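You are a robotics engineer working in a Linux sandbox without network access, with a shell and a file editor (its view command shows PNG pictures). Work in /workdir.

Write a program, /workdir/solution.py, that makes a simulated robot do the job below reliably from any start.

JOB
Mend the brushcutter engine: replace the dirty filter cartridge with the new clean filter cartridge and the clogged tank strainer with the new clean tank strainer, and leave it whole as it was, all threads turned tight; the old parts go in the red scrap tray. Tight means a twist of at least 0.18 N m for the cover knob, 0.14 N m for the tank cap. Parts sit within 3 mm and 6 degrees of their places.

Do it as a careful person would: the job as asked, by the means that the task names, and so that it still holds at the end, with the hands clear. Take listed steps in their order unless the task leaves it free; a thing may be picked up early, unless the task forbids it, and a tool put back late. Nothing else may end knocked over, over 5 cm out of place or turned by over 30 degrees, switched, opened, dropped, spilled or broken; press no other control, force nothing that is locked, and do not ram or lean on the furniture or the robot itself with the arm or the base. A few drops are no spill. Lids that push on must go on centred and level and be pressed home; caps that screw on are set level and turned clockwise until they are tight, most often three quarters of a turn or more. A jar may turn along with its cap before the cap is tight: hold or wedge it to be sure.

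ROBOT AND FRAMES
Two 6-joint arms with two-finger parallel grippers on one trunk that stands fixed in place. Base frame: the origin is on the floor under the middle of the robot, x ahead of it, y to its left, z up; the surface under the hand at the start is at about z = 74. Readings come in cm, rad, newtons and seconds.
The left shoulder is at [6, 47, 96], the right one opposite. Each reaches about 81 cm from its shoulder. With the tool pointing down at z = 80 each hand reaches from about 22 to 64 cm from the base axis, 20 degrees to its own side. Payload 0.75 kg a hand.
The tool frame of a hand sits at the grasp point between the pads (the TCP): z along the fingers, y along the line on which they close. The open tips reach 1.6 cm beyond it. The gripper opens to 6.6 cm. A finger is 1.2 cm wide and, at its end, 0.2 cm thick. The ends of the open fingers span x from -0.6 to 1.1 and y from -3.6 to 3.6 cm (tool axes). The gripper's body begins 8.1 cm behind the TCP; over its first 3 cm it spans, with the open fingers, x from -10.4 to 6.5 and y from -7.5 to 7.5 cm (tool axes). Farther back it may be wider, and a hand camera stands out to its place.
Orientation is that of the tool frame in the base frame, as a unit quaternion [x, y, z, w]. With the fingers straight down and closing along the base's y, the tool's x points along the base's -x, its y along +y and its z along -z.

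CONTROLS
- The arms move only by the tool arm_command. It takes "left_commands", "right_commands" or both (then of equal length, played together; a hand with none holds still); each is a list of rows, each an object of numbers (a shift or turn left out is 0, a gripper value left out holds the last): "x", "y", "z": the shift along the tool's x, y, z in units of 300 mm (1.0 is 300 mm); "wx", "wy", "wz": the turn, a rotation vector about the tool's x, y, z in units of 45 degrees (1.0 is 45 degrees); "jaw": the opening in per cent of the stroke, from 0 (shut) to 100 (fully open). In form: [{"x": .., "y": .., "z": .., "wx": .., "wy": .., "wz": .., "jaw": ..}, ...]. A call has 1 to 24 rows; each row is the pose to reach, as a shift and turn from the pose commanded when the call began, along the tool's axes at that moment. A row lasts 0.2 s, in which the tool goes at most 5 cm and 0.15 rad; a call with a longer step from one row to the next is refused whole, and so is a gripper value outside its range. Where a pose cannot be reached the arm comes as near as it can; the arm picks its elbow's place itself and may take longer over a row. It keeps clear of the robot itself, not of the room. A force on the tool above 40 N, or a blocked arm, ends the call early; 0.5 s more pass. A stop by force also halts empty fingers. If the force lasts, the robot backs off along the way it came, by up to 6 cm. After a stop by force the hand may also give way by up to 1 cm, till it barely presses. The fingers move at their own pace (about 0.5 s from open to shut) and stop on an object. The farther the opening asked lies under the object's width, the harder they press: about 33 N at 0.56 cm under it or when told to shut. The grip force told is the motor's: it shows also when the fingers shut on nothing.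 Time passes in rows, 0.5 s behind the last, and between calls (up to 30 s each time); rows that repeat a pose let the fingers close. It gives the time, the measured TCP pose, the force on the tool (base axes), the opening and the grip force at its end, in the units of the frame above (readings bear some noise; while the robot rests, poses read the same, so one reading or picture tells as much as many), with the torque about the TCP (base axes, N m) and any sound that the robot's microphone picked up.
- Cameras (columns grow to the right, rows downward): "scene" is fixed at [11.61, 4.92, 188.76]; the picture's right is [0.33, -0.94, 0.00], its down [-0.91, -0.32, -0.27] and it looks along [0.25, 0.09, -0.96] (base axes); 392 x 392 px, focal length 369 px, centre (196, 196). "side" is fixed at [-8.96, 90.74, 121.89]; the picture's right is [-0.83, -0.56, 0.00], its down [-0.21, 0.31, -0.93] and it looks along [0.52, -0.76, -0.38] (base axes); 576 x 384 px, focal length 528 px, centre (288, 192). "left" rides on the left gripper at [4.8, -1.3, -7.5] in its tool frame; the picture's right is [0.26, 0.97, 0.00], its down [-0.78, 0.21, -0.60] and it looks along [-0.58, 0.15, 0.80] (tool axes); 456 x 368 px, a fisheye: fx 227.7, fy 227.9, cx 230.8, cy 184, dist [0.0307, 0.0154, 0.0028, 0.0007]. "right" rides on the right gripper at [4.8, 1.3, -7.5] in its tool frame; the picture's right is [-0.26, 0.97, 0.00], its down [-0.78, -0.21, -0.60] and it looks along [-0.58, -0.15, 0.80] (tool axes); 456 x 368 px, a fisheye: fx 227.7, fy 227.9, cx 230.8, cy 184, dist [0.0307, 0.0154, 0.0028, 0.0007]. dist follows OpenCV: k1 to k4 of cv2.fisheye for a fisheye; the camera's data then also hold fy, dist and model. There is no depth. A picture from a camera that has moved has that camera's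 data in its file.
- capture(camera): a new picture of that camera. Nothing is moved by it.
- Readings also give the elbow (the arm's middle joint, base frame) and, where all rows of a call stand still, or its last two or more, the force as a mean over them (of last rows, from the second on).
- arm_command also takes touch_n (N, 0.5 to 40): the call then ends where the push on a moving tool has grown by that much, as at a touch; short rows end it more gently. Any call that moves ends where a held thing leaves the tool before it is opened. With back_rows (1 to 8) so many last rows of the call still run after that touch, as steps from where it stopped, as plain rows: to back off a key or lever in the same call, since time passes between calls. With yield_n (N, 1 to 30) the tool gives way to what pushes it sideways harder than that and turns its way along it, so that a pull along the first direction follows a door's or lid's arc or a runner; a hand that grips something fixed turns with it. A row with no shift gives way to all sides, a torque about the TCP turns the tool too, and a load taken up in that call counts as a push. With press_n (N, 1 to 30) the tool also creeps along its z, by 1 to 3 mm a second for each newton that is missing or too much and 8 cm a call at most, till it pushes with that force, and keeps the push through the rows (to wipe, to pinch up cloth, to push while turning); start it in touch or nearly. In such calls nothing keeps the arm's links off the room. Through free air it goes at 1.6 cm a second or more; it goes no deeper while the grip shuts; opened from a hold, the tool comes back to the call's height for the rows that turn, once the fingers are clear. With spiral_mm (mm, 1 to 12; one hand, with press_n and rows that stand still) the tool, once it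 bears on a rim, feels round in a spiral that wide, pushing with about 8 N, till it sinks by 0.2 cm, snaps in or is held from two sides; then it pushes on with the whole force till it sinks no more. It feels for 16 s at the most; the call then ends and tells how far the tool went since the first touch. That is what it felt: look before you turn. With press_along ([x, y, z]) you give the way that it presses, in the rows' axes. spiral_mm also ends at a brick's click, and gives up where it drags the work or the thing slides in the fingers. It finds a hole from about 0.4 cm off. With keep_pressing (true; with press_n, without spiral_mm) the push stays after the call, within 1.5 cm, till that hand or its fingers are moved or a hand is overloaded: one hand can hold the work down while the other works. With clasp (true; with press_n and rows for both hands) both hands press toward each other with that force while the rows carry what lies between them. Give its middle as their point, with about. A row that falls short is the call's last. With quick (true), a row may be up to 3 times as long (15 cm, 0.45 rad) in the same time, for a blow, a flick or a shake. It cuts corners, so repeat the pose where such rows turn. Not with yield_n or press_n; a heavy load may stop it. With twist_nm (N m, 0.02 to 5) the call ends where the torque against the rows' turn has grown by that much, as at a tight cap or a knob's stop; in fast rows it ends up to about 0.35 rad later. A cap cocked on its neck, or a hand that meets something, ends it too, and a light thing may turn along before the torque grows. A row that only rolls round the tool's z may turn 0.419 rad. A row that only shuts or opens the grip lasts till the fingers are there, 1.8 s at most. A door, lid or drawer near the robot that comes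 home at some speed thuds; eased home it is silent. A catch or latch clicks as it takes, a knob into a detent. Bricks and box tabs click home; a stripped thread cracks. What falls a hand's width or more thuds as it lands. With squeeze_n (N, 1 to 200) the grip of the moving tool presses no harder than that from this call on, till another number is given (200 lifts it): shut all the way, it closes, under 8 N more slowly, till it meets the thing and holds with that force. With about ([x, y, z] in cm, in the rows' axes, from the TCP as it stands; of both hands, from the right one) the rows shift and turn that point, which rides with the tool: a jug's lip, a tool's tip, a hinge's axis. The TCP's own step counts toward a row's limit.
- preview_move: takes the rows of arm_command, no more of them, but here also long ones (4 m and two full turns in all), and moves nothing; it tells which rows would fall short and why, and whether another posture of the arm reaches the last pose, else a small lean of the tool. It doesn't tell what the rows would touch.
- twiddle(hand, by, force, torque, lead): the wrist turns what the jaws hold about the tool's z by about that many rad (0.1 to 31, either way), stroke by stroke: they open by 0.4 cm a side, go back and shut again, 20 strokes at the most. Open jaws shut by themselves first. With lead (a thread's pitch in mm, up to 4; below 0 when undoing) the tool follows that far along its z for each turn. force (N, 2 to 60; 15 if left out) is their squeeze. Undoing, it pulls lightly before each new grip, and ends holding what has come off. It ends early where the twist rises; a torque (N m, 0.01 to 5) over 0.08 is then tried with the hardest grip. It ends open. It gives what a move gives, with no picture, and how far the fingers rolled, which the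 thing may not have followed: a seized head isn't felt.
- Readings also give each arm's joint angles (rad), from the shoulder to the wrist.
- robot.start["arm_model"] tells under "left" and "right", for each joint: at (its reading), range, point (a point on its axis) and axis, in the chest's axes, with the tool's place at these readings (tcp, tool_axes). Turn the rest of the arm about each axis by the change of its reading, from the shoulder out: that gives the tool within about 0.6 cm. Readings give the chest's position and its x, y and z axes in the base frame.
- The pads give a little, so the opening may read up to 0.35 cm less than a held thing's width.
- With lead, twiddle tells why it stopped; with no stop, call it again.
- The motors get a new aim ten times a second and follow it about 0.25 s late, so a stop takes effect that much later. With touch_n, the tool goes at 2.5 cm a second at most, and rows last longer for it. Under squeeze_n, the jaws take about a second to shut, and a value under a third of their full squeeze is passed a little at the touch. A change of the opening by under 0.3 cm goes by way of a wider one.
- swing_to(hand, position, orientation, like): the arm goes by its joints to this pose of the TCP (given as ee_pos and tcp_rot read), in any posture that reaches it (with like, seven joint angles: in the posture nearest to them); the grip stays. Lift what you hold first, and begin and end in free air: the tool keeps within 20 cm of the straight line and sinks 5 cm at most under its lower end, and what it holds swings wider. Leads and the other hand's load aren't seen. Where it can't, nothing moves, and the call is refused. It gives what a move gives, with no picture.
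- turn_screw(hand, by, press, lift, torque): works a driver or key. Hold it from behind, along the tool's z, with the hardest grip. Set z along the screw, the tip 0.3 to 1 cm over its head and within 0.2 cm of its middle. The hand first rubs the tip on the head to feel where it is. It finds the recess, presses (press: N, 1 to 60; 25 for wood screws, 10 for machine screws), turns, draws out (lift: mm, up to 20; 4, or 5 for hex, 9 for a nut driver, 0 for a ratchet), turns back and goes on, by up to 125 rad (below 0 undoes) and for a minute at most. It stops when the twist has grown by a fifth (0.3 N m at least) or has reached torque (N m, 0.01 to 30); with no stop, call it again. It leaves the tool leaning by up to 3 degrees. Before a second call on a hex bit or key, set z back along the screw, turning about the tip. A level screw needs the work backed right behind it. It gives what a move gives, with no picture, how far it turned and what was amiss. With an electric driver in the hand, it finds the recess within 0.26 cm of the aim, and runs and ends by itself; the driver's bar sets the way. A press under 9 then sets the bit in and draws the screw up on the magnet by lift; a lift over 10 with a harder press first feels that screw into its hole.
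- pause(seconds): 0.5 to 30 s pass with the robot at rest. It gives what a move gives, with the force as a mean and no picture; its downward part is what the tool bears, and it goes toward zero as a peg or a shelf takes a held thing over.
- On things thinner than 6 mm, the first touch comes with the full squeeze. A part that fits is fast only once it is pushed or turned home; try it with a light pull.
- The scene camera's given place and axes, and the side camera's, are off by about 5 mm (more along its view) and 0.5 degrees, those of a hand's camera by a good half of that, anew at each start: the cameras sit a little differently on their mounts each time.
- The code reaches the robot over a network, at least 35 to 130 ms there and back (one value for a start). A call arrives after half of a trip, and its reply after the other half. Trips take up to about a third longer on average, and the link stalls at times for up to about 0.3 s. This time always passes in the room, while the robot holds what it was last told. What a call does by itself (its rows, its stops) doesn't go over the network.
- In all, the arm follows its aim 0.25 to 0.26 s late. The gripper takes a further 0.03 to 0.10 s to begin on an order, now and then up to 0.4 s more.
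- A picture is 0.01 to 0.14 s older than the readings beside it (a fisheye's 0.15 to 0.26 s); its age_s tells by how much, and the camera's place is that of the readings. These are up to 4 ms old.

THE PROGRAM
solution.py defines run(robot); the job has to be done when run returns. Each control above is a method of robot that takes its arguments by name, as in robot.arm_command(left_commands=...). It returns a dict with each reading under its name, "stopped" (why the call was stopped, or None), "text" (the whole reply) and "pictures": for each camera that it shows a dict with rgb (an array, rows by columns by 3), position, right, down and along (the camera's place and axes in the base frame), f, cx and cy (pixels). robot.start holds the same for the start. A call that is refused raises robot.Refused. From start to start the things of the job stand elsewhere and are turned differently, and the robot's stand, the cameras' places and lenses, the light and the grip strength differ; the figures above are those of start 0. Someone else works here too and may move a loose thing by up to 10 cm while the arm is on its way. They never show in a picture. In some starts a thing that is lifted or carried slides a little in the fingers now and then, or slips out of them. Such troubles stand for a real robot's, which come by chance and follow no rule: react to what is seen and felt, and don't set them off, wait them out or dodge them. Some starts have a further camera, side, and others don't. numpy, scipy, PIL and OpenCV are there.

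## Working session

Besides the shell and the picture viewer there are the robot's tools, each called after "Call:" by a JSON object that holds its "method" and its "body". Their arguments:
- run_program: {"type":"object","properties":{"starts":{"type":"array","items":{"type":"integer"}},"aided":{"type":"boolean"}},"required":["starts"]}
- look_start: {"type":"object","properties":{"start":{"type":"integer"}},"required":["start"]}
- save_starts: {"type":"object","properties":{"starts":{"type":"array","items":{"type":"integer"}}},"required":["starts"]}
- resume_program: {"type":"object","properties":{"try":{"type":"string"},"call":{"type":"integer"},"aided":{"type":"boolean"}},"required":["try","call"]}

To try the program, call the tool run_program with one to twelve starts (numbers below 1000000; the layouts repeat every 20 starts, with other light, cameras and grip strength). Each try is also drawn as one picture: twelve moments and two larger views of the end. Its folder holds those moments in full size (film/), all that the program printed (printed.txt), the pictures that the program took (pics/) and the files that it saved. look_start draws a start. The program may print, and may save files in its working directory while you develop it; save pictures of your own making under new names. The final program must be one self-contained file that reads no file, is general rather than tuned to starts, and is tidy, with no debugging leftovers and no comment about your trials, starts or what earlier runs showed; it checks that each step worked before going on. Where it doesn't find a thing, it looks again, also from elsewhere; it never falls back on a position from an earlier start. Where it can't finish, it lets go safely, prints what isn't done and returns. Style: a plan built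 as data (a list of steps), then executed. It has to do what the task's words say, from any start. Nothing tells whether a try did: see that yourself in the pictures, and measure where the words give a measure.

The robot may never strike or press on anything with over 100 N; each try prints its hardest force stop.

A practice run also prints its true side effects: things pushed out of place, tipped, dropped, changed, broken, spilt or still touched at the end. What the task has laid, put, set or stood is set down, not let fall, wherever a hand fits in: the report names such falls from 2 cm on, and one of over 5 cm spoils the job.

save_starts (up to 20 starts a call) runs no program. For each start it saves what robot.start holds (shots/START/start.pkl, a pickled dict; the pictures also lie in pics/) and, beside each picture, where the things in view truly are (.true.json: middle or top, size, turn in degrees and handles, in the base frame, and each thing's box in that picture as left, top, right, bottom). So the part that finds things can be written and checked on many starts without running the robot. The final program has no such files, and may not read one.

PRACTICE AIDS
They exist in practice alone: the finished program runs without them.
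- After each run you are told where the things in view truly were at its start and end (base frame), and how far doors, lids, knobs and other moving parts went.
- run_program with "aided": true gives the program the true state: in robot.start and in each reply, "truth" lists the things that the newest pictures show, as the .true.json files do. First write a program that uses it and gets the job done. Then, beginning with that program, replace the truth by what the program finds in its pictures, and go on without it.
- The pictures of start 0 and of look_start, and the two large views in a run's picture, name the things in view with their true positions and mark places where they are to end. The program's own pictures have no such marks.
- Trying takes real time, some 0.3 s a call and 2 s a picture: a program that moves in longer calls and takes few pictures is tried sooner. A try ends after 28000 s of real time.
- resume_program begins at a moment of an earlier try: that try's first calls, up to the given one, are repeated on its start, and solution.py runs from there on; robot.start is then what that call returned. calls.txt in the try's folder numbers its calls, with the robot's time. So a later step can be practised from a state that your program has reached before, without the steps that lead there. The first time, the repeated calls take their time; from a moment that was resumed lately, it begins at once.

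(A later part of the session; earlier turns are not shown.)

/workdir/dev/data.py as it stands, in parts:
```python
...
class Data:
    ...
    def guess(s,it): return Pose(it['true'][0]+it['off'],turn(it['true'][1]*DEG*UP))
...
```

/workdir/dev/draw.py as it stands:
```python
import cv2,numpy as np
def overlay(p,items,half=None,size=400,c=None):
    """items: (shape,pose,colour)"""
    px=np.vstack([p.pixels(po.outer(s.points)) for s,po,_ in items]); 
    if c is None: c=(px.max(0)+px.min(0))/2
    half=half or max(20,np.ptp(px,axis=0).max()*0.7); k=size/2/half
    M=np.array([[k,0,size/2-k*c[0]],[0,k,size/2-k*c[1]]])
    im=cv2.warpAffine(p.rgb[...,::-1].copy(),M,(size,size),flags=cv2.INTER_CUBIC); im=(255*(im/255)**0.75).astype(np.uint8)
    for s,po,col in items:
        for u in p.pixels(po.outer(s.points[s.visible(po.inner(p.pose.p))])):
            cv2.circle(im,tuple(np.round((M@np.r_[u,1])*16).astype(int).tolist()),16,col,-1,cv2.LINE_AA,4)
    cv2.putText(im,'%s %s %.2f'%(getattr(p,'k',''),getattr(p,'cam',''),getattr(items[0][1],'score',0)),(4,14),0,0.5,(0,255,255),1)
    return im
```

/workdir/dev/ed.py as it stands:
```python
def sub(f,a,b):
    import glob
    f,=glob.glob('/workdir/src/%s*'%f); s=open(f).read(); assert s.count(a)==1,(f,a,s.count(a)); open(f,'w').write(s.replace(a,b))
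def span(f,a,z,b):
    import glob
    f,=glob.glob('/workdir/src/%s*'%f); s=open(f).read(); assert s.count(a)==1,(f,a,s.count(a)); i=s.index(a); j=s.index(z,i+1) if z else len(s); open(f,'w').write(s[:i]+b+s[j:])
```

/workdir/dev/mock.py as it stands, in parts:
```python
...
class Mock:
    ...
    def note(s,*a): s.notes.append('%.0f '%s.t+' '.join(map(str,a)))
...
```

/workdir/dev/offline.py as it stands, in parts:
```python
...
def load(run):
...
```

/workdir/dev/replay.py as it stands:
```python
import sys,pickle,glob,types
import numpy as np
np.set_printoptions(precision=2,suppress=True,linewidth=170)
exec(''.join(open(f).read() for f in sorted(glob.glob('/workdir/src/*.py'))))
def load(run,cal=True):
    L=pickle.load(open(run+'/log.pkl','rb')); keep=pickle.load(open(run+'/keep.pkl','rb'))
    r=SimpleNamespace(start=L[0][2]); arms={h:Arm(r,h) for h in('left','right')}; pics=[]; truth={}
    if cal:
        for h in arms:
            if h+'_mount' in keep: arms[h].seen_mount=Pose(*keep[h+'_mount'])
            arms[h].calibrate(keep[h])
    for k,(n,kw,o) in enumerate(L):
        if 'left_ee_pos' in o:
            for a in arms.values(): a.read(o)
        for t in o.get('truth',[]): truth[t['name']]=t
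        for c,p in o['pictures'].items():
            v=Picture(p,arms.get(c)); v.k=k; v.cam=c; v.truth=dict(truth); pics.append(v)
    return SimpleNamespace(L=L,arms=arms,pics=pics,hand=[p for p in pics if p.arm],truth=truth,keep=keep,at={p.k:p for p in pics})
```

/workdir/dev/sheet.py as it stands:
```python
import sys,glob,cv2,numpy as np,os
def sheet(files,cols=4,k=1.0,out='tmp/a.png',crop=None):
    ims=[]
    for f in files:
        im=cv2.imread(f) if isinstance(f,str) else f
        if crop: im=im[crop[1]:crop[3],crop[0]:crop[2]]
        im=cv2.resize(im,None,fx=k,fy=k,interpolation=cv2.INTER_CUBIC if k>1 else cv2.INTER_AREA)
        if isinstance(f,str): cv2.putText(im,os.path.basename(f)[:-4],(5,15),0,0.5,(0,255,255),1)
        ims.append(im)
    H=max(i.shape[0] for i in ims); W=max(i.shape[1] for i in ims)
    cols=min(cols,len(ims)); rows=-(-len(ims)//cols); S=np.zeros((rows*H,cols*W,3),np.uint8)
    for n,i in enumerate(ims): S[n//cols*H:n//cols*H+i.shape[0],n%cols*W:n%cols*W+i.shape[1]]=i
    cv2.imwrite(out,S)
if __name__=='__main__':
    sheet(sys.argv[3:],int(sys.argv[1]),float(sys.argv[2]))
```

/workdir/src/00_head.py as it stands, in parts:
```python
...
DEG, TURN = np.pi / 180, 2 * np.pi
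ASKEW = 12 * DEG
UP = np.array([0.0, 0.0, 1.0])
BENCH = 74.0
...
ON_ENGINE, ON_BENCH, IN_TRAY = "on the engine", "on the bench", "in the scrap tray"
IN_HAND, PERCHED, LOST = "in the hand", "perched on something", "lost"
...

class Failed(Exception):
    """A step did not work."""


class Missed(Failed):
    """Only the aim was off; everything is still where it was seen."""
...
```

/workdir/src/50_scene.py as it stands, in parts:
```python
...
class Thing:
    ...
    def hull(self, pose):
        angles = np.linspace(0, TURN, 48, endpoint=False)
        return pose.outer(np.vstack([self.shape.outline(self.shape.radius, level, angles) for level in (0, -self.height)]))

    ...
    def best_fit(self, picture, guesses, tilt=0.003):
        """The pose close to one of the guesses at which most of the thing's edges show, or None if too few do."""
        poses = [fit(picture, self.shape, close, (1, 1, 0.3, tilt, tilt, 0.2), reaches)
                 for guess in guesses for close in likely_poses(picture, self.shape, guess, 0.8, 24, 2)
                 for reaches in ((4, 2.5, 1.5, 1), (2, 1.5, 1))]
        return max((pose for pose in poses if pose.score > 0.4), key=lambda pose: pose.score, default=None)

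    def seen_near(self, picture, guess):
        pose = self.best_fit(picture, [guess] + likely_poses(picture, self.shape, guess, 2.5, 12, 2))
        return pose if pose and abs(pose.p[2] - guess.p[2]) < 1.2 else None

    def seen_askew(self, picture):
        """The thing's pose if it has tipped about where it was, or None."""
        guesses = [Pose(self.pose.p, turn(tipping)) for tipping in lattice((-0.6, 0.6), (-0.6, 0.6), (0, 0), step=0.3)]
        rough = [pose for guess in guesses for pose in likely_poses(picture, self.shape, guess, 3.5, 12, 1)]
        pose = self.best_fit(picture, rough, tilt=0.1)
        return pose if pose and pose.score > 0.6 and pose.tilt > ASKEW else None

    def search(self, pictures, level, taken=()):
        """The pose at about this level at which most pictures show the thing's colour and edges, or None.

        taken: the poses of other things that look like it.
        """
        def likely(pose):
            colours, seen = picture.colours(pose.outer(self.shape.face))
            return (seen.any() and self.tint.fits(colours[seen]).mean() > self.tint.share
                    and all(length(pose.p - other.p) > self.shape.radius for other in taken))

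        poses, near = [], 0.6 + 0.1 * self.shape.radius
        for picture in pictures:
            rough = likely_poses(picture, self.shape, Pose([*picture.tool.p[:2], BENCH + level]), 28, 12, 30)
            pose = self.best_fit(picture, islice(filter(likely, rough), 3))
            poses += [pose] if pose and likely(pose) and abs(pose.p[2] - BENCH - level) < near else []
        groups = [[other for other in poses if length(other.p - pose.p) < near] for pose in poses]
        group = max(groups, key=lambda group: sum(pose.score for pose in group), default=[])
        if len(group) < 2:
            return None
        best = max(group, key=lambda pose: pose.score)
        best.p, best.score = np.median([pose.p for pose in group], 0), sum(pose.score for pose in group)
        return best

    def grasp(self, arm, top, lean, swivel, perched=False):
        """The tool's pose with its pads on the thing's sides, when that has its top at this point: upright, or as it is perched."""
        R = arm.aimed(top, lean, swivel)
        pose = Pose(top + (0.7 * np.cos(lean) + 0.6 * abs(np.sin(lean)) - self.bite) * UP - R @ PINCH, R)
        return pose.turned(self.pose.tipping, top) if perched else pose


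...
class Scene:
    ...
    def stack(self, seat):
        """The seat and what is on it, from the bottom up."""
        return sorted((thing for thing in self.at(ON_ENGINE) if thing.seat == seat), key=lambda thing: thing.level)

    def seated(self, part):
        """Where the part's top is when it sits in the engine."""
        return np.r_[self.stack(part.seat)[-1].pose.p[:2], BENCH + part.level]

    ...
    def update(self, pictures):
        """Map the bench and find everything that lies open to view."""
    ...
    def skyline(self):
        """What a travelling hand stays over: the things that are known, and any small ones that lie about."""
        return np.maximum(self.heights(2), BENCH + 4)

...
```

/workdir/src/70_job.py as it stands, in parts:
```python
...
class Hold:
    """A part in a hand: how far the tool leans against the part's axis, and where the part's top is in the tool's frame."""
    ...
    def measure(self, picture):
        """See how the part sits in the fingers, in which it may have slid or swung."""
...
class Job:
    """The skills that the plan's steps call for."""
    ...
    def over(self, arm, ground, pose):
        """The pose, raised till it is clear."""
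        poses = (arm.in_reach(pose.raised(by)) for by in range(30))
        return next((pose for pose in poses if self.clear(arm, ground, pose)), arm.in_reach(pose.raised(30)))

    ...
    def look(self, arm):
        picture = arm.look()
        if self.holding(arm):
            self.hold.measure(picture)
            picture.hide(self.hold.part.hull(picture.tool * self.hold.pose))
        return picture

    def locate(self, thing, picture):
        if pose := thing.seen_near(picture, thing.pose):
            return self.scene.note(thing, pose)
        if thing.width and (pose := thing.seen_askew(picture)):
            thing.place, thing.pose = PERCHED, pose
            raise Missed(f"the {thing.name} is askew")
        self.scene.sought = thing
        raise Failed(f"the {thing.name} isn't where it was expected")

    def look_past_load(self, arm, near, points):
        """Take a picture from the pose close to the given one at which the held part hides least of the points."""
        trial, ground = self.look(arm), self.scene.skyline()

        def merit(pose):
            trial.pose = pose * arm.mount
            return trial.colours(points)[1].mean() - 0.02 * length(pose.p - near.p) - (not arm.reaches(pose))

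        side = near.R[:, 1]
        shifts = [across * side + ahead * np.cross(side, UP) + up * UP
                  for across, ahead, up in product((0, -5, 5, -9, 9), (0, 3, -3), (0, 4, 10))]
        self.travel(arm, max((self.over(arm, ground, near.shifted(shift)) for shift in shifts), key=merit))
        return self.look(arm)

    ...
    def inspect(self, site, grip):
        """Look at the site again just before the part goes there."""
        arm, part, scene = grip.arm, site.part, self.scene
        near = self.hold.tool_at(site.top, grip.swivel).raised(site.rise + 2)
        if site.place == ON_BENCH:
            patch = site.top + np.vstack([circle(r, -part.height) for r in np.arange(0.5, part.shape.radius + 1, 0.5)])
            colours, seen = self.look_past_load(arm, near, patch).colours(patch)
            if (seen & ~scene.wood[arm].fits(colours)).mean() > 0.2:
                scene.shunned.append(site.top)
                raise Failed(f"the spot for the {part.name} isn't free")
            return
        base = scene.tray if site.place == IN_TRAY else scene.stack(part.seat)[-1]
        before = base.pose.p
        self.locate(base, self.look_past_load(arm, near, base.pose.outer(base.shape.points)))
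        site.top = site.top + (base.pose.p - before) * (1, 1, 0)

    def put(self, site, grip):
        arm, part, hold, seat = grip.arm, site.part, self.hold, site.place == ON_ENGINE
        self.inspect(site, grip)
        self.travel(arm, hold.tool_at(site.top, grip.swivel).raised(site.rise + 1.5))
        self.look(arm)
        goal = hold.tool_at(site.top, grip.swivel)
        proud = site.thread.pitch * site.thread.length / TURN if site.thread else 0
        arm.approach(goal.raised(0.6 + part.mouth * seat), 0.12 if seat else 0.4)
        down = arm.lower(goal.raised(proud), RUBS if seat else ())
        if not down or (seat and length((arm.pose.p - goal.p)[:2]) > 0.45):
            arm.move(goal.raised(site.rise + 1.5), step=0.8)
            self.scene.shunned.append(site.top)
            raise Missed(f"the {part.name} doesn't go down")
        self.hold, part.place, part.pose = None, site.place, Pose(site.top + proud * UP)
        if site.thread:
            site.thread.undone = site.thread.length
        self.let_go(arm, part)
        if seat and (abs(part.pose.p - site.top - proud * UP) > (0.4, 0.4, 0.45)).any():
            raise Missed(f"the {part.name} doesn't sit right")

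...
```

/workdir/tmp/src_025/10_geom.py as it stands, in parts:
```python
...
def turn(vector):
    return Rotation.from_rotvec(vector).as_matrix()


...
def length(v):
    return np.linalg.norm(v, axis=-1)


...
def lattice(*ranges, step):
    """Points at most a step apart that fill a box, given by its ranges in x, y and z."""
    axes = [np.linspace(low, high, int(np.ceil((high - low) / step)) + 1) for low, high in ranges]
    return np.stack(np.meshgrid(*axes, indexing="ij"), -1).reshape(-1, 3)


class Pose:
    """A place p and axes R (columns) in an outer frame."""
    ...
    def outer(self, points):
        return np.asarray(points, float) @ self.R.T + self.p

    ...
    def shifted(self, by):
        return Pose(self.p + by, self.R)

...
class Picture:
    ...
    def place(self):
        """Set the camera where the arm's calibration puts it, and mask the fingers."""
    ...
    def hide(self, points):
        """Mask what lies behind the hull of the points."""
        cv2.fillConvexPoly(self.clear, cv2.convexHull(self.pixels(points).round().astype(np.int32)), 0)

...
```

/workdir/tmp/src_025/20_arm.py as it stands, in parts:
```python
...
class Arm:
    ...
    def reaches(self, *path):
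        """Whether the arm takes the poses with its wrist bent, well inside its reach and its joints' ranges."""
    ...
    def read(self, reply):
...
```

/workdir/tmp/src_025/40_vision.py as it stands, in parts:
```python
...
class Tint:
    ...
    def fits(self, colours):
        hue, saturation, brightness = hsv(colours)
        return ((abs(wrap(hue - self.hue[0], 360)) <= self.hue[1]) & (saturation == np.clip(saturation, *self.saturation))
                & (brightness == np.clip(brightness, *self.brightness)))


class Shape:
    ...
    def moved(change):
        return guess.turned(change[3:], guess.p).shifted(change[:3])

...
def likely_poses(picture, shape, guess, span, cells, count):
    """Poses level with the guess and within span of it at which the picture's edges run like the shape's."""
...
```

View /workdir/tmp/a.png

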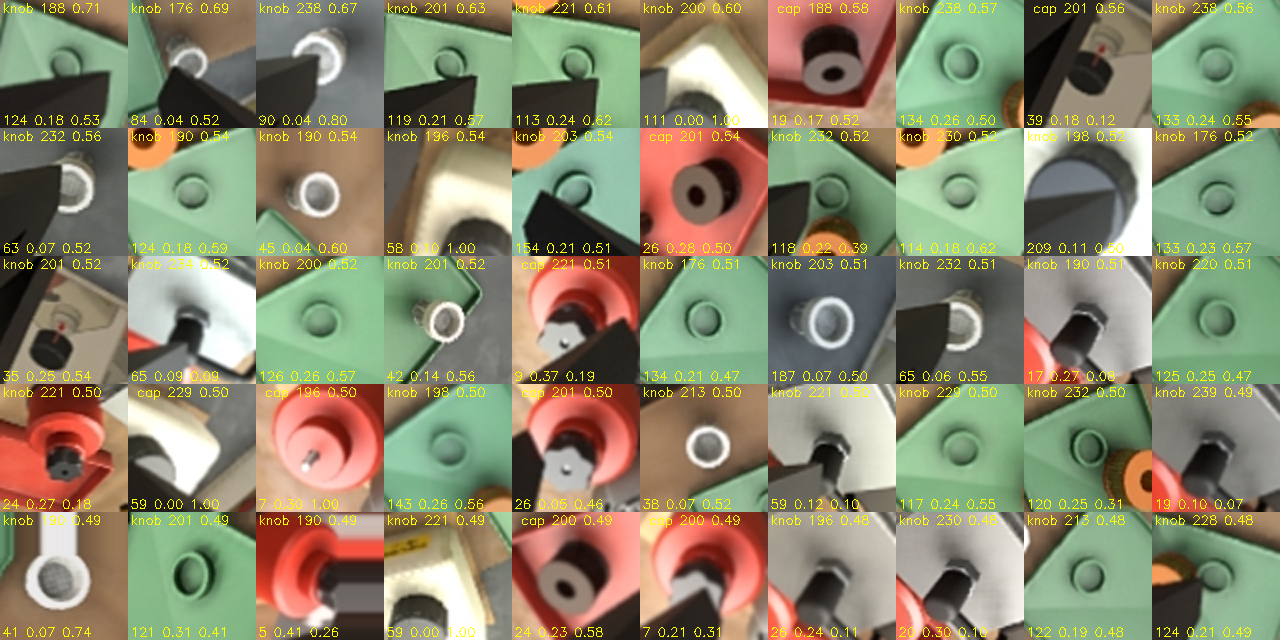

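```bash
cd /workdir && python - <<'E'
import sys; sys.path.insert(0,'dev')
from ed import *
sub('00','''

class Failed(Exception):''','''
# The shares of a thing's edges that make a faint and a clear sighting, and how far a loose thing may have been moved.
FAINT, CLEAR, STRAY = 0.4, 0.6, 12


class Failed(Exception):''')
sub('50','''        return max((pose for pose in poses if pose.score > 0.4), key''','''        return max((pose for pose in poses if pose.score > FAINT), key''')
span('50','    def seen_near(self','    def grasp(self','''    def seen_near(self, picture, guess):
        """The thing's pose if it stands about as guessed, or None; of fits that are equally good, the nearest counts."""
        poses = [self.best_fit(picture, [rough]) for rough in [guess] + likely_poses(picture, self.shape, guess, 2.5, 12, 2)]
        best = max(filter(None, poses), key=lambda pose: pose.score - 0.03 * length(pose.p - guess.p), default=None)
        return best if best and abs(best.p[2] - guess.p[2]) < 1.2 else None

    def seen_tipped(self, picture):
        """The thing's pose if it is about where it was, however it has tipped; else None."""
        guesses = [Pose(self.pose.p, turn(tipping)) for tipping in lattice((-0.6, 0.6), (-0.6, 0.6), (0, 0), step=0.3)]
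        rough = [pose for guess in guesses for pose in likely_poses(picture, self.shape, guess, 3.5, 12, 1)]
        pose = self.best_fit(picture, rough, tilt=0.1)
        return pose if pose and pose.score > CLEAR else None

    def search(self, pictures, level, taken=()):
        """The pose at about this level at which the pictures best agree on the thing's colour and edges, or None.

        Far from where it was last, only clear sightings count. taken: the poses of other things that look like it.
        """
        def likely(pose):
            colours, seen = picture.colours(pose.outer(self.shape.face))
            return (seen.any() and self.tint.fits(colours[seen]).mean() > self.tint.share
                    and all(length(pose.p - other.p) > self.shape.radius for other in taken))

        def credible(pose):
            expected = self.pose is None or length((pose.p - self.pose.p)[:2]) < STRAY
            return likely(pose) and abs(pose.p[2] - BENCH - level) < near and (expected or pose.score > CLEAR)

        poses, near = [], 0.6 + 0.1 * self.shape.radius
        for picture in pictures:
            rough = likely_poses(picture, self.shape, Pose([*picture.tool.p[:2], BENCH + level]), 28, 12, 30)
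            pose = self.best_fit(picture, islice(filter(likely, rough), 3))
            poses += [pose] if pose and credible(pose) else []
        groups = [[other for other in poses if length(other.p - pose.p) < near] for pose in poses]
        groups = [group for group in groups if len(group) > 1]
        if not groups:
            return None
        group = max(groups, key=lambda group: sum(pose.score - FAINT for pose in group))
        best = max(group, key=lambda pose: pose.score)
        best.p, best.score = np.median([pose.p for pose in group], 0), sum(pose.score for pose in group)
        return best

''')
span('70','    def locate(self','    def look_past_load','''    def locate(self, thing, picture):
        pose = thing.seen_near(picture, thing.pose)
        if not pose and thing.width:
            pose = thing.seen_tipped(picture)
            if pose and pose.tilt > ASKEW:
                thing.place, thing.pose = PERCHED, pose
                raise Missed(f"the {thing.name} is askew")
        if not pose:
            self.scene.sought = thing
            raise Failed(f"the {thing.name} isn't where it was expected")
        self.scene.note(thing, pose)

''')
sub('70','''        if seat and (abs(part.pose.p - site.top - proud * UP) > (0.4, 0.4, 0.45)).any():
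''','''        if seat and (part.pose.tilt > UPRIGHT or any(abs(part.pose.p - site.top - proud * UP) > (0.4, 0.4, 0.45))):
''')
sub('00','ASKEW = 12 * DEG','UPRIGHT, ASKEW = 5 * DEG, 12 * DEG')
E
cat dev/data.py; cat dev/mock.py; grep -h "saw scrap tray" runs/02[015]_*/dev.txt | awk '{print}' | python -c "
import sys,re,numpy as np
for l in sys.stdin:
    e=np.array(re.search(r'err \[(.*?)\]',l)[1].split(),float)
    if np.hypot(*e[:2])>1.3: print(l,end='')"; grep -c "saw scrap tray" runs/02[015]_*/dev.txt | head -3
```

```text
import sys; sys.path.insert(0,'/workdir/dev')
from replay import *
from sheet import sheet
from draw import overlay
cv2.setNumThreads(1)
TH={t.name:t for t in all_things()}
class Data:
    def __init__(s,name):
        s.name=name=str(name); f=glob.glob('/workdir/data/*%s.pkl'%name); d=pickle.load(open(sorted(f)[-1],'rb')); s.__dict__.update(d)
        s.arms={h:Arm(SimpleNamespace(start=s.start),h) for h in('left','right')}
        for h,a in s.arms.items(): a.seen_mount=Pose(*s.keep[h+'_mount']); a.calibrate(s.keep[h])
    def pic(s,k,hold=None):
        cam,p,rd,truth=s.pics[k]; a=s.arms[cam]; a.read(rd); v=Picture(p,a); v.k='%s:%d'%(s.name[-3:],k); v.cam=cam[0]; v.truth=truth
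        if hold: v.hide(TH[hold[0]].hull(v.tool*Hold(a,TH[hold[0]],hold[2],hold[1]).pose))
        return v
    def guess(s,it): return Pose(it['true'][0]+it['off'],turn(it['true'][1]*DEG*UP))
ALL=sorted(f[14:-4] for f in glob.glob('/workdir/data/*.pkl'))
"""Offline mock: ideal arms, simple contacts and threads, vision from the truth."""
import sys,json,time,traceback; sys.path.insert(0,'/workdir/dev')
import replay as M
from replay import *
cv2.setNumThreads(1)
TN={'cover knob':'cover knob','tank cap':'tank cap','clean cartridge':'clean filter cartridge','clean strainer':'clean tank strainer','scrap tray':'red scrap tray'}
class Refused(Exception): pass
class Mock:
    Refused=Refused
    def __init__(s,n,events=()):
        s.start=pickle.load(open('/workdir/shots/%d/start.pkl'%n,'rb')); s.T=T={}; s.events=dict(events)
        for f in glob.glob('/workdir/shots/%d/pics/*.true.json'%n):
            for t in json.load(open(f))['things']: T[t['name']]=t
        T.setdefault('red scrap tray',dict(centre=[T['brushcutter engine']['centre'][0]+6,-19,75.5],yaw=-100,foot_top_z=[74,77]))
        T.setdefault('service parts tray',dict(centre=[42,36,74],yaw=-90))
        s.arm={h:Arm(s,h) for h in('left','right')}; s.q={h:a.joints.copy() for h,a in s.arm.items()}
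        s.cmd={h:a.command for h,a in s.arm.items()}; s.open={h:6.6 for h in s.arm}; s.F={h:np.zeros(3) for h in s.arm}; s.tau={h:0 for h in s.arm}
        s.th={t.name:t for t in all_things()}; s.held={}; s.t=0; s.calls=0; s.pics=0; s.notes=[]; s.lifts=0
        for k,m in TN.items(): s.th[k].pose=Pose([*T[m]['centre'][:2],T[m]['foot_top_z'][1]],turn(T[m]['yaw']*DEG*UP) if k=='scrap tray' else np.eye(3))
        for t in s.th.values():
            if t.pose is None: t.pose=Pose([*s.th['cover knob' if t.seat=='air box' else 'tank cap'].pose.p[:2],74+t.level])
        s.world=Scene(); s.world.things=s.th; s.world.tray=s.th['scrap tray']; s.world.known=True
        e=T['brushcutter engine']; p=T['service parts tray']; G=Scene.GRID
        s.front=min(e['centre'][0]-16,s.th['clean cartridge'].pose.p[0]-4,s.th['clean strainer'].pose.p[0]-4,p['centre'][0]-16)
        def rect(t,a,b): return (abs(Pose(t['centre'],turn(t['yaw']*DEG*UP)).inner(G)[...,:2])<(a,b)).all(-1)
        s.bare=(G[...,0]>s.front)&(G[...,0]<62)&(G[...,1]>-42)&(G[...,1]<58)&~rect(e,15.5,8.5)&~rect(p,7.5,8.5)&~rect(T['red scrap tray'],8.5,9.5)
        s.minq4=9; s.side=0; s.maxst=0; s.maxdq=0; s.near=99
    def note(s,*a): s.notes.append('%.0f '%s.t+' '.join(map(str,a)))
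    def reply(s,stopped=None,pics={}):
        o=dict(stopped=stopped,t=s.t,pictures=pics); s.calls+=1; s.t+=.12
        for h,a in s.arm.items():
            j=np.zeros(7); j[Chain.MOVING]=s.q[h]
            o.update({h+'_joint angles':j,h+'_ee_pos':a.chain.pose(s.q[h]).p,h+'_grip_width':s.open[h],h+'_finger_force':0,h+'_contact_force':s.F[h],h+'_torque':[0,0,s.tau[h]]})
        return o
    def pause(s,seconds): s.t+=seconds; return s.reply()
    def capture(s,camera): s.pics+=1; return s.reply(pics={camera:s.start['pictures'][camera]})
    def support(s,t,p):
        seat=s.th[t.seat].pose.p
        if length((p-seat)[:2])<.4: return ON_ENGINE,74+t.level+(t.thread.undone/TURN*t.thread.pitch if t.thread else 0)
        if s.world.in_tray(np.r_[p[:2],76]): return IN_TRAY,74.4+t.height
        return ON_BENCH,74+t.height
    def arm_command(s,quick=False,twist_nm=None,squeeze_n=None,**kw):
        (k,rows),=kw.items(); h=k[:-9]; a=s.arm[h]; base=last=s.cmd[h]; assert 1<=len(rows)<=24
        P=[base*Pose([30*r[c] for c in 'xyz'],turn([np.pi/4*r['w'+c] for c in 'xyz'])) for r in rows]
        for p in P:
            d=length(last.error_to(p).reshape(2,3)); last=p
            if (d>np.array([5,.15])*(3 if quick else 1)).any(): raise Refused('row too long %s'%d)
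        s.t+=.5; ground=s.world.heights(0.01,[t for t in s.th.values() if t.name in('air box','scrap tray') or length((t.pose.p-P[-1].p)[:2])<4 or length((t.pose.p-P[0].p)[:2])<4])
        for p,r in zip(P,rows):
            s.t+=.2; s.cmd[h]=p; old=a.chain.pose(s.q[h]); sag,fr=a.chain.slack(s.q[h]); want=a.chain.solve(p,s.q[h]+sag)-sag
            q=np.clip(s.q[h],want-fr,want+fr); new=a.chain.pose(q); s.F[h]=np.zeros(3); s.tau[h]=0
            if h in s.held:
                t,rel=s.held[h]; top=new.outer(rel); place,z=s.support(t,t.pose.p)
                if place==ON_ENGINE and top[2]<74+t.level+t.mouth: d=(s.th[t.seat].pose.p-top)*(1,1,0); s.side=max(s.side,length(d)); new=new.shifted(d); top=top+d
                place,z=s.support(t,top)
                if t.thread and place==ON_ENGINE and (top[2]<z+.1 or t.thread.undone<t.thread.length-.2):
                    u=t.thread.undone+old.error_to(new)[5]; t.thread.undone=float(np.clip(u,-.5,t.thread.length)); s.tau[h]=max(.3-u,0)*1.5
                    place,z=s.support(t,top)
                    if t.thread.undone<t.thread.length-.2 and top[2]>z: s.F[h][2]=(z-top[2])*15; new=new.raised(z-top[2])
                if top[2]<z: s.F[h][2]=(z-top[2])*15; new=new.raised(z-top[2])
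                q=a.chain.solve(new,q); t.pose=Pose(new.outer(rel))
                if t.pose.p[2]>z+1.5 and s.events.get(('slip',s.lifts)) is not None and length((t.pose.p-s.from_)[:2])>=s.events[('slip',s.lifts)]:
                    del s.events[('slip',s.lifts)]; t.pose=Pose([*t.pose.p[:2],z]); t.place=place; del s.held[h]; s.open[h]=0; s.q[h]=q; s.cmd[h]=new; s.note('SLIP',t.name,t.pose.p,place); return s.reply('a held thing left the tool')
            if abs(q-s.q[h]).max()>.75 or q[4]<.2: s.note('WRIST',h,new.p.round(),'lean %.0f sw %.0f'%(180-new.tilt/DEG,a.swivel(new)/DEG),q.round(2),h in s.held)
            s.maxdq=max(s.maxdq,abs(q-s.q[h]).max()); s.q[h]=q; s.minq4=min(s.minq4,q[4]); s.maxst=max(s.maxst,a.stretch(new))
            if ((a.chain.range-q[:,None])*(-1,1)).min()<0: s.note('RANGE',h,q)
            if not s.world.above(ground,new.outer(HAND)): s.note('HIT',h,new.p)
            o='left' if h=='right' else 'right'; s.near=min(s.near,length(new.p-s.arm[o].chain.pose(s.q[o]).p))
            if 'jaw' in r:
                s.t+=.8; s.open[h]=r['jaw']*.066
                if r['jaw']>50 and h in s.held:
                    t,_=s.held.pop(h); t.place,z=s.support(t,t.pose.p)
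                    if t.pose.p[2]>z+.3: s.note('DROP',t.name,t.pose.p[2]-z)
                    t.pose=Pose([*t.pose.p[:2],z])
                    if t.place!=ON_ENGINE: s.note(h[0],t.name,'->',t.pose.p[:2].round())
                elif r['jaw']<50:
                    for t in sorted(s.th.values(),key=lambda t:-t.pose.p[2]):
                        if t.width and length((new.outer(PINCH)-t.pose.p)*(1,1,.5))<1: s.held[h]=(t,new.inner(t.pose.p)); s.open[h]=t.width; s.lifts+=not(t.thread and t.place==ON_ENGINE); t.place=IN_HAND; s.from_=t.pose.p; break
            if twist_nm and s.tau[h]>twist_nm: s.cmd[h]=new; return s.reply('the torque grew')
        return s.reply()
def job(arg):
    n,events=arg; m=Mock(n,events); t0=time.time()
    def near(self,picture,guess,span,tilt=0):
        p=copy(m.th[self.name].pose); p.score=.9
        if tilt>.01: p.R=guess.R
        ok=length((p.p-guess.p)[:2])<span+.5 and abs(p.p[2]-guess.p[2])<1.5 and picture.colours(p.outer(self.shape.points))[1].mean()>.2
        return p if ok else None
    Thing.best_fit=lambda self,pic,gs,tilt=0:near(self,pic,gs[0],.8,tilt)
    Thing.seen_near=lambda self,pic,g:near(self,pic,g,2.5)
    Thing.search=lambda self,pics,level,taken=():([p for pic in pics if (p:=near(self,pic,Pose([*pic.tool.p[:2],74+level]),24))]+[None,None])[1]
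    def map_bench(self,pictures): self.bare=m.bare; self.wood={p.arm:Tint() for p in pictures}
    Scene.map_bench=map_bench
    M.find_mount=lambda *a:None; M.calibrate=lambda *a:(np.zeros((0,3)),0)
    M.print=m.note
    if not hasattr(Router,'_fl'): Router._fl=Router.first_leg
    def fl(self,part,place,takes):
        c=time.process_time(); l=Router._fl(self,part,place,takes)
        m.note('  leg',part.name,l.take.arm.side[0],'lean %.0f sw %.0f±%.0f -> %.0f±%.0f'%tuple(np.degrees([l.take.lean,l.take.swivel,l.take.swing,l.put.swivel,l.put.swing])),'cost %.1f cpu %.1f'%(l.cost,time.process_time()-c)); return l
    Router.first_leg=fl
    try: M.run(m)
    except Exception: m.note(traceback.format_exc())
    return '== %d front %.0f t=%.0f calls %d pics %d minq4 %.2f stretch %.1f dq %.2f near %.0f side %.2f cpu %.0f\n'%(n,m.front,m.t,m.calls,m.pics,m.minq4,m.maxst,m.maxdq,m.near,m.side,time.time()-t0)+'\n'.join(l for l in m.notes if V or not('leg' in l or '->' in l))[:4000]
if __name__=='__main__':
    from multiprocessing import Pool
    V='-v' in sys.argv; ev=[eval(a[2:]) for a in sys.argv if a.startswith('-e')]; N=[int(a) for a in sys.argv[1:] if a[0]!='-'] or range(20)
    for o in Pool(2).imap(job,[(n,ev[0] if ev else {}) for n in N]): print(o,flush=True)
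[769 1468s]   saw scrap tray [ 50.08 -18.12  76.86] err [ 1.78  1.18 -0.14] score 0.55 tilt 0
[727 1424s]   saw scrap tray [ 51.72 -24.52  77.02] err [2.52 0.28 0.02] score 0.52 tilt 0
[668 1201s]   saw scrap tray [ 51.8  -24.56  77.04] err [2.6  0.24 0.04] score 0.58 tilt 0
[735 1308s]   saw scrap tray [ 49.4  -21.62  76.81] err [ 1.6  -0.22 -0.19] score 0.54 tilt 0
runs/020_start184/dev.txt:2
runs/020_start185/dev.txt:2
runs/020_start188/dev.txt:2
```

```bash
cd /workdir && cat > tmp/t6.py <<'E'
import sys; sys.path.insert(0,'/workdir/dev')
import mock
from mock import *
mock.V=False
orig=Job.look_past_load
def lpl(self,arm,near,points):
    if len(points)==len(self.scene.tray.shape.points):
        trial, ground = self.look(arm), self.scene.skyline(); own=self.scene.tray.shape.points; xw=abs(own[:,0])>7.84; top=own[:,2]==0
        out=[]
        for cost,lift,back in((.02,0,0),(.005,0,0),(.02,8,0),(.02,6,6),(.02,4,8)):
            def merit(pose):
                trial.pose = pose * arm.mount
                return trial.colours(points)[1].mean() - cost * length(pose.p - n.p) - (not arm.reaches(pose))
            side = near.R[:, 1]; n=near.shifted(lift*UP-back*np.cross(side,UP))
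            shifts = [across * side + ahead * np.cross(side, UP) + up * UP for across, ahead, up in product((0, -5, 5, -9, 9), (0, 3, -3), (0, 4, 10))]
            b=max((self.over(arm, ground, n.shifted(shift)) for shift in shifts), key=merit); trial.pose=b*arm.mount; v=trial.colours(points)[1]
            out.append('%.2f/%.2f %s'%(v[xw&top].mean(),v[~xw&top].mean(),(b.p-near.p).round().astype(int)))
        M.print(*['%-24s'%o for o in out])
    return orig(self,arm,near,points)
Job.look_past_load=lpl
from multiprocessing import Pool
for o in Pool(2).imap(mock.job,[(n,{}) for n in (2,3,4,6,11,13,16,17)]): print(o.split('\n',1)[1],flush=True)
E
OMP_NUM_THREADS=1 python tmp/t6.py
```

```text
441 0.68/0.00 [-3 -2  4]     0.62/0.38 [-7  6 10]     0.75/0.07 [-3 -2  8]     0.62/0.50 [-8 -5  6]     0.58/0.45 [-7 -4  4]    
1071 0.56/0.72 [-3 -1  3]     0.59/0.72 [-3 -1  4]     0.63/0.72 [-3 -1  8]     0.55/0.73 [-5 -3  6]     0.53/0.73 [-5 -2  4]    
1246 Done: both parts are renewed and the engine is closed.
412 0.56/0.80 [-5  8 10]     0.56/0.80 [-5  8 10]     0.72/0.83 [-5  8 12]     0.56/0.57 [-5 -3  6]     0.92/0.40 [-7 -4  4]    
1003 0.61/0.67 [0 0 4]        0.79/0.61 [-4  3  4]     0.66/0.76 [0 0 8]        0.70/0.61 [-2 -2  6]     0.63/0.59 [-3 -4  8]    
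1177 Done: both parts are renewed and the engine is closed.
441 0.51/0.87 [-8  6 10]     0.51/0.87 [-8  6 10]     0.62/0.93 [-8  6 12]     0.57/0.56 [-5 -3  6]     0.51/0.50 [-7 -5  4]    
1088 0.70/0.40 [-3  5  4]     0.71/0.47 [-1 -9 10]     0.90/0.59 [-2  9 18]     0.64/0.76 [-6  0  6]     0.49/0.77 [-8  0  4]    
1273 Done: both parts are renewed and the engine is closed.
432 0.61/0.66 [-2 -2  3]     0.48/0.71 [-6  7 10]     0.53/0.71 [-6  2 12]     0.50/0.78 [-4 -4  6]     0.57/0.76 [-4 -3  4]    
1037 0.66/0.01 [0 0 3]        0.64/0.50 [-1 -9 10]     0.62/0.27 [0 0 8]        0.61/0.72 [-9 -2  6]     0.64/0.73 [-8 -2  4]    
1211 Done: both parts are renewed and the engine is closed.
413 0.53/0.89 [-3 -2  3]     0.53/0.89 [-3 -2  3]     0.71/0.80 [-5  8 18]     0.45/0.74 [-5 -3  6]     0.47/0.79 [-4 -3  4]    
994 0.67/0.00 [0 0 3]        0.63/0.50 [ 1 -9 10]     0.63/0.27 [0 0 8]        0.64/0.76 [-8 -4  6]     0.61/0.76 [-7 -3  4]    
1174 Done: both parts are renewed and the engine is closed.
429 0.60/0.74 [-2 -2  3]     0.60/0.74 [-2 -2  3]     0.58/0.80 [-5  7 12]     0.47/0.80 [-5 -4  6]     0.54/0.79 [-4 -3  4]    
1032 0.69/0.44 [-4  5  4]     0.68/0.55 [-4  9  4]     0.98/0.39 [-4  5 18]     0.69/0.71 [-6 -1  6]     0.56/0.72 [-8 -1  4]    
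1223 Done: both parts are renewed and the engine is closed.
363 0.30/0.98 [-3 -2  3]     0.30/0.98 [-3 -2  3]     0.69/0.34 [0 0 8]        0.42/0.80 [-3 -2  6]     0.25/0.85 [-4 -3  4]    
935 0.69/0.51 [-5  3  4]     0.87/0.22 [-4  8 10]     0.94/0.48 [-5  3 18]     0.74/0.55 [-5 -2  6]     0.61/0.69 [-7 -3  4]    
1107 Done: both parts are renewed and the engine is closed.
350 WRIST left [35. 19. 89.] lean 40 sw -10 [ 0.68  0.03  2.35  1.13  0.19 -1.33] True
351 WRIST left [35. 19. 86.] lean 40 sw -10 [ 0.68  0.1   2.37  1.67  0.17 -1.87] True
366 WRIST left [35. 19. 86.] lean 40 sw -10 [ 0.68  0.11  2.37  1.69  0.16 -1.89] False
367 WRIST left [35. 19. 89.] lean 40 sw -10 [ 0.68  0.02  2.35  1.06  0.19 -1.25] False
436 0.58/0.24 [-3 -1  3]     0.40/0.49 [-7  6 10]     0.30/0.33 [0 0 8]        0.73/0.35 [-8 -4  6]     0.67/0.34 [-7 -4  4]    
573 WRIST left [35. 19. 89.] lean 40 sw -10 [ 0.68  0.02  2.35  1.06  0.19 -1.25] False
573 WRIST left [35. 19. 86.] lean 40 sw -10 [ 0.68  0.11  2.37  1.69  0.17 -1.89] False
585 WRIST left [35. 19. 85.] lean 40 sw -10 [ 0.68  0.14  2.38  1.91  0.17 -2.11] True
585 WRIST left [35. 19. 87.] lean 40 sw -10 [ 0.68  0.07  2.36  1.39  0.17 -1.59] True
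1090 0.52/0.74 [0 0 3]        0.78/0.63 [-2  4  4]     0.64/0.80 [0 0 8]        0.40/0.85 [-3 -1  6]     0.29/0.88 [-4 -2  8]    
1284 Done: both parts are renewed and the engine is closed.
```

```bash
cd /workdir && python - <<'E'
import sys; sys.path.insert(0,'dev')
from ed import *
sub('70','''        base = scene.tray if site.place == IN_TRAY else scene.stack(part.seat)[-1]
''','''        base = scene.stack(part.seat)[-1]
        if site.place == IN_TRAY:
            up_and_back = UP + np.cross(UP, near.R[:, 1])
            base, near = scene.tray, near.shifted(6 * up_and_back)
''')
E
cat > tmp/t7.py <<'E'
exec(open('/workdir/dev/offline.py').read())
job,P=load('026_start255'); S=job.scene; S.update(list(P.values())[:18]); knob=S.things['cover knob']
for a,b in((472,562),(626,707),(722,805)):
    pics=[P[k] for k in P if a<=k<=b]
    for at in([63.3,-35,75.8],[47,-2,92]):
        knob.pose=Pose(at); knob.place=ON_BENCH; f=S.search(knob,pics); print('255',a,at,f and (f.p,f.score))
job,P=load('026_start245'); S=job.scene; S.update(list(P.values())[:18]); knob=S.things['cover knob']; ks=[k for k in P if k>=588][:21]
knob.pose=Pose([*P[580].tool.p[:2],75.8]); knob.place=ON_BENCH; f=S.search(knob,[P[k] for k in ks]); print('245',knob.pose.p,f and (f.p,f.score))
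job,P=load('026_start242'); S=job.scene; S.update(list(P.values())[:18]); t=S.tray
p=P[770]; p.opening=3.36; p.place(); part=S.things['clogged strainer']; p.arm.opening=3.36
h=Hold(p.arm,part,.2,np.array([.5,0,.7])); h.measure(p); p.hide(part.hull(p.tool*h.pose)); job.locate(t,p); print('242',t.pose.p)
job,P=load('026_start246'); S=job.scene; S.update(list(P.values())[:18]); t=S.things['tank cap']; t.pose=Pose([45.1,18.5,86.4])
for k in(944,947,1039): job.locate(t,P[k]); print('246',k,t.pose.p,t.pose.tilt/DEG,t.place,S.seated(t))
E
OMP_NUM_THREADS=1 python tmp/t7.py; OMP_NUM_THREADS=1 timeout 400 python dev/bench.py sf '' 02
```

```text
255 472 [63.3, -35, 75.8] None
255 472 [47, -2, 92] None
255 626 [63.3, -35, 75.8] None
255 626 [47, -2, 92] None
255 722 [63.3, -35, 75.8] (array([ 63.32, -35.03,  75.87]), np.float64(1.5876288659793814))
255 722 [47, -2, 92] (array([ 63.32, -35.03,  75.87]), np.float64(1.5876288659793814))
245 [47.69 59.38 75.8 ] (array([39.75, 64.43, 75.87]), np.float64(4.626952313892403))
242 [ 50.32 -22.92  76.83]
246 944 [45.56 17.97 86.34] 0.05057116376427813 on the engine [45.56 17.97 85.6 ]
246 947 [45.29 18.24 86.37] 0.08979174002306063 on the engine [45.29 18.24 85.6 ]
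246 1039 [45.35 17.97 86.4 ] 6.777601136452887 on the engine [45.35 17.97 85.6 ]
  air box          seat  10 bias [ 0.07 -0.04 -0.11] sd [0.12 0.11 0.1 ] worst 208:452 0.41 score 0.54/0.64 cpu 0.2  
  clean cartridge  else  14 bias [ 0.06  0.04 -0.05] sd [0.21 0.11 0.1 ] worst 213:360 0.84 score 0.88/0.94 cpu 0.2  
  clean cartridge  seat  18 bias [-0.01 -0.   -0.01] sd [0.03 0.02 0.09] worst 190:502 0.07 score 0.81/0.85 cpu 0.2  
  clean strainer   else   7 bias [ 0.   -0.    0.15] sd [0.   0.   0.05] worst 208:992 0.01 score 0.83/0.93 cpu 0.2  
  clean strainer   seat  14 bias [-0.01  0.03  0.06] sd [0.03 0.04 0.04] worst 203:871 0.10 score 0.61/0.86 cpu 0.2  
  clogged strainer else  22 bias [0.   0.   0.05] sd [0.01 0.01 0.13] worst 190:804 0.06 score 0.65/0.85 cpu 0.2  
  clogged strainer seat   7 bias [-0.01  0.01  0.03] sd [0.03 0.02 0.02] worst 201:665 0.07 score 0.61/0.74 cpu 0.3  
  cover knob       else  22 bias [ 0.   -0.   -0.08] sd [0.08 0.03 0.14] worst 185:528 0.36 score 0.54/0.73 cpu 0.3  
  cover knob       seat  29 bias [ 0.03  0.02 -0.07] sd [0.05 0.07 0.05] worst 201:483 0.24 score 0.62/0.71 cpu 0.3  
  dirty cartridge  else   8 bias [ 0.   -0.    0.06] sd [0.   0.   0.05] worst 200:300 0.01 score 0.90/0.95 cpu 0.2  
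  dirty cartridge  seat   8 bias [-0.02 -0.01  0.01] sd [0.04 0.02 0.03] worst 201:300 0.07 score 0.69/0.77 cpu 0.2  
  filter cover     else  16 bias [ 0.   -0.    0.03] sd [0.   0.   0.06] worst 185:480 0.01 score 0.74/0.84 cpu 0.2  
  filter cover     seat  24 bias [-0.02  0.    0.04] sd [0.04 0.04 0.03] worst 208:633 0.11 score 0.70/0.79 cpu 0.3  
  scrap tray       else  15 bias [-0.13 -0.02 -0.07] sd [0.25 0.1  0.16] worst 216:233 0.57 score 0.50/0.86 cpu 0.6  
  tank cap         else  15 bias [-0.01  0.   -0.02] sd [0.02 0.01 0.07] worst 201:799 0.10 score 0.70/0.76 cpu 0.1  
  tank cap         seat  25 bias [ 0.02 -0.06 -0.05] sd [0.05 0.05 0.03] worst 216:801 0.17 score 0.65/0.75 cpu 0.2  
  tank neck        seat   7 bias [0.01 0.08 0.11] sd [0.03 0.04 0.07] worst 203:825 0.16 score 0.88/1.00 cpu 0.1  [('185:990', 0.8), ('203:825', 0.71), ('213:902', 0.8)]
```

```bash
cd /workdir && cat > tmp/t8.py <<'E'
import pickle,glob,numpy as np,collections
O=sum((pickle.load(open(f,'rb')) for f in sorted(glob.glob('tmp/groups/*.pkl'))),[]); N=np.linalg.norm
C=collections.Counter()
for o in O:
    best={}
    for k,p,s in o['dets']:
        if s>best.get(k,(0,0))[1]: best[k]=(p,s)
    there=o['level']=='seat' or 74<o['top'][2]<80.6
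    near=1.4 if 'tray' in o['name'] else .8; res=[]
    for new in(0,1):
        D=[(p,s) for p,s in best.values() if not new or (o['n']==0 and there) or N((p-o['top'])[:2])<12 or s>.6]
        G=[g for g in([(q,s) for q,s in D if N(q-p)<near] for p,_ in D) if len(g)>1]
        g=max(G,key=lambda g:sum(s-.4*new for _,s in g),default=None); e=g and N(np.median([p for p,_ in g],0)-o['top'])
        r='none' if not g else 'right' if e<1.5 else 'wrong'; C['there' if there else 'absent','new' if new else 'old',r]+=1
        if new and (r=='wrong' or there and r=='none'): print(o['run'][-3:],o['n'],o['name'],there,r,e,o['top'])
print(sorted(C.items()))
E
python tmp/t8.py; OMP_NUM_THREADS=1 timeout 540 python dev/mock.py | grep -v WRIST | cut -c1-150
```

```text
201 1 clogged strainer True none None [ 55.  -27.3  78.6]
201 6 clogged strainer True none None [ 55.  -27.3  78.6]
213 1 filter cover True none None [ 59.4 -36.4  80.1]
[(('absent', 'new', 'none'), 213), (('absent', 'old', 'none'), 190), (('absent', 'old', 'wrong'), 23), (('there', 'new', 'none'), 3), (('there', 'new', 'right'), 214), (('there', 'old', 'none'), 3), (('there', 'old', 'right'), 214)]
== 0 front 21 t=1120 calls 669 pics 108 minq4 0.27 stretch 58.4 dq 0.36 near 34 side 0.23 cpu 24
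1120 Done: both parts are renewed and the engine is closed.
== 1 front 26 t=1166 calls 694 pics 116 minq4 0.25 stretch 58.2 dq 0.50 near 29 side 0.34 cpu 27
1166 Done: both parts are renewed and the engine is closed.
== 2 front 27 t=1245 calls 744 pics 125 minq4 0.28 stretch 58.1 dq 0.36 near 27 side 0.34 cpu 21
1245 Done: both parts are renewed and the engine is closed.
== 3 front 23 t=1176 calls 694 pics 116 minq4 0.28 stretch 58.1 dq 0.51 near 34 side 0.23 cpu 24
1176 Done: both parts are renewed and the engine is closed.
== 4 front 26 t=1269 calls 750 pics 125 minq4 0.28 stretch 58.3 dq 0.61 near 42 side 0.34 cpu 21
1269 Done: both parts are renewed and the engine is closed.
== 5 front 28 t=1257 calls 752 pics 125 minq4 0.25 stretch 58.2 dq 0.84 near 42 side 0.19 cpu 20
1257 Done: both parts are renewed and the engine is closed.
== 6 front 26 t=1210 calls 726 pics 121 minq4 0.35 stretch 58.0 dq 0.38 near 32 side 0.35 cpu 20
1210 Done: both parts are renewed and the engine is closed.
== 7 front 18 t=1037 calls 607 pics 97 minq4 0.58 stretch 58.3 dq 0.36 near 34 side 0.27 cpu 21
1037 Done: both parts are renewed and the engine is closed.
== 8 front 29 t=1331 calls 807 pics 135 minq4 0.26 stretch 58.0 dq 0.57 near 44 side 0.20 cpu 20
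1331 Done: both parts are renewed and the engine is closed.
== 9 front 22 t=1320 calls 812 pics 136 minq4 0.26 stretch 58.3 dq 0.48 near 27 side 0.33 cpu 23
1320 Done: both parts are renewed and the engine is closed.
== 10 front 25 t=1255 calls 752 pics 126 minq4 0.25 stretch 58.2 dq 0.90 near 36 side 0.21 cpu 34
1255 Done: both parts are renewed and the engine is closed.
== 11 front 25 t=1170 calls 694 pics 116 minq4 0.33 stretch 58.2 dq 0.48 near 34 side 0.34 cpu 22
1170 Done: both parts are renewed and the engine is closed.
== 12 front 28 t=1256 calls 751 pics 125 minq4 0.25 stretch 57.9 dq 0.36 near 42 side 0.33 cpu 20
1256 Done: both parts are renewed and the engine is closed.
== 13 front 25 t=1222 calls 725 pics 121 minq4 0.29 stretch 58.0 dq 0.39 near 31 side 0.31 cpu 20
1222 Done: both parts are renewed and the engine is closed.
== 14 front 25 t=1266 calls 775 pics 130 minq4 0.28 stretch 58.3 dq 0.40 near 32 side 0.22 cpu 34
1266 Done: both parts are renewed and the engine is closed.
== 15 front 26 t=1293 calls 783 pics 131 minq4 0.27 stretch 57.9 dq 0.61 near 35 side 0.32 cpu 20
1293 Done: both parts are renewed and the engine is closed.
== 16 front 24 t=1105 calls 651 pics 109 minq4 0.29 stretch 58.2 dq 0.63 near 36 side 0.24 cpu 23
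1105 Done: both parts are renewed and the engine is closed.
== 17 front 29 t=1281 calls 757 pics 126 minq4 0.16 stretch 57.8 dq 0.64 near 44 side 0.30 cpu 21
1281 Done: both parts are renewed and the engine is closed.
== 18 front 22 t=1272 calls 776 pics 130 minq4 0.29 stretch 57.8 dq 0.41 near 25 side 0.27 cpu 25
1272 Done: both parts are renewed and the engine is closed.
== 19 front 23 t=1034 calls 608 pics 97 minq4 0.42 stretch 58.1 dq 0.36 near 33 side 0.26 cpu 23
1034 Done: both parts are renewed and the engine is closed.
```

```bash
cd /workdir && cat src/*.py > solution.py && rm -rf tmp/src_027 && cp -r src tmp/src_027 && md5sum solution.py && python - <<'E'
import re,glob,numpy as np
for f in sorted(glob.glob('/workdir/runs/025_*/dev.txt')):
    out=[];tw=[];on=False
    for l in open(f):
        if 'STEP' in l: on='tighten' in l; tw=[]; name=l.split()[5]
        if on and (m:=re.search(r'stroke .* tw (\S+)',l)): tw.append(float(m[1]))
        if on and (m:=re.search(r'wrench (\S+) (\S+)',l)): out.append('%s free %.2f..%.2f end %s %s'%(name,min(tw or [0]),max(tw or [0]),m[1],m[2]))
    print(f[-11:-8],' | '.join(out))
E
```

```text
2c0b9c990ce56cf0aec3311e8fe2e034  solution.py
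220 knob free 0.02..0.15 end True 0.45 | cap free 0.03..0.09 end True 0.7
221 knob free 0.00..0.09 end True 0.47 | cap free 0.03..0.07 end True 0.56
224 knob free 0.01..0.10 end True 0.5 | cap free 0.04..0.05 end True 0.45
225 knob free 0.00..0.15 end True 0.47 | cap free 0.03..0.12 end True 0.36
227 knob free 0.01..0.10 end True 0.52 | cap free -0.01..0.03 end True 0.77
228 knob free 0.01..0.11 end True 0.52 | cap free 0.05..0.06 end True 0.47
229 knob free 0.05..0.11 end True 0.5 | cap free 0.03..0.08 end True 0.48
230 knob free -0.01..0.07 end True 0.51 | cap free 0.06..0.12 end True 0.41
232 knob free -0.02..0.07 end True 0.49 | cap free 0.01..0.05 end True 0.43
234 knob free 0.02..0.11 end True 0.49 | cap free 0.00..0.05 end True 0.62
238 knob free -0.02..0.09 end True 0.49 | cap free 0.02..0.05 end True 0.37
239 knob free 0.02..0.11 end True 0.55 | cap free 0.05..0.08 end True 0.54
```

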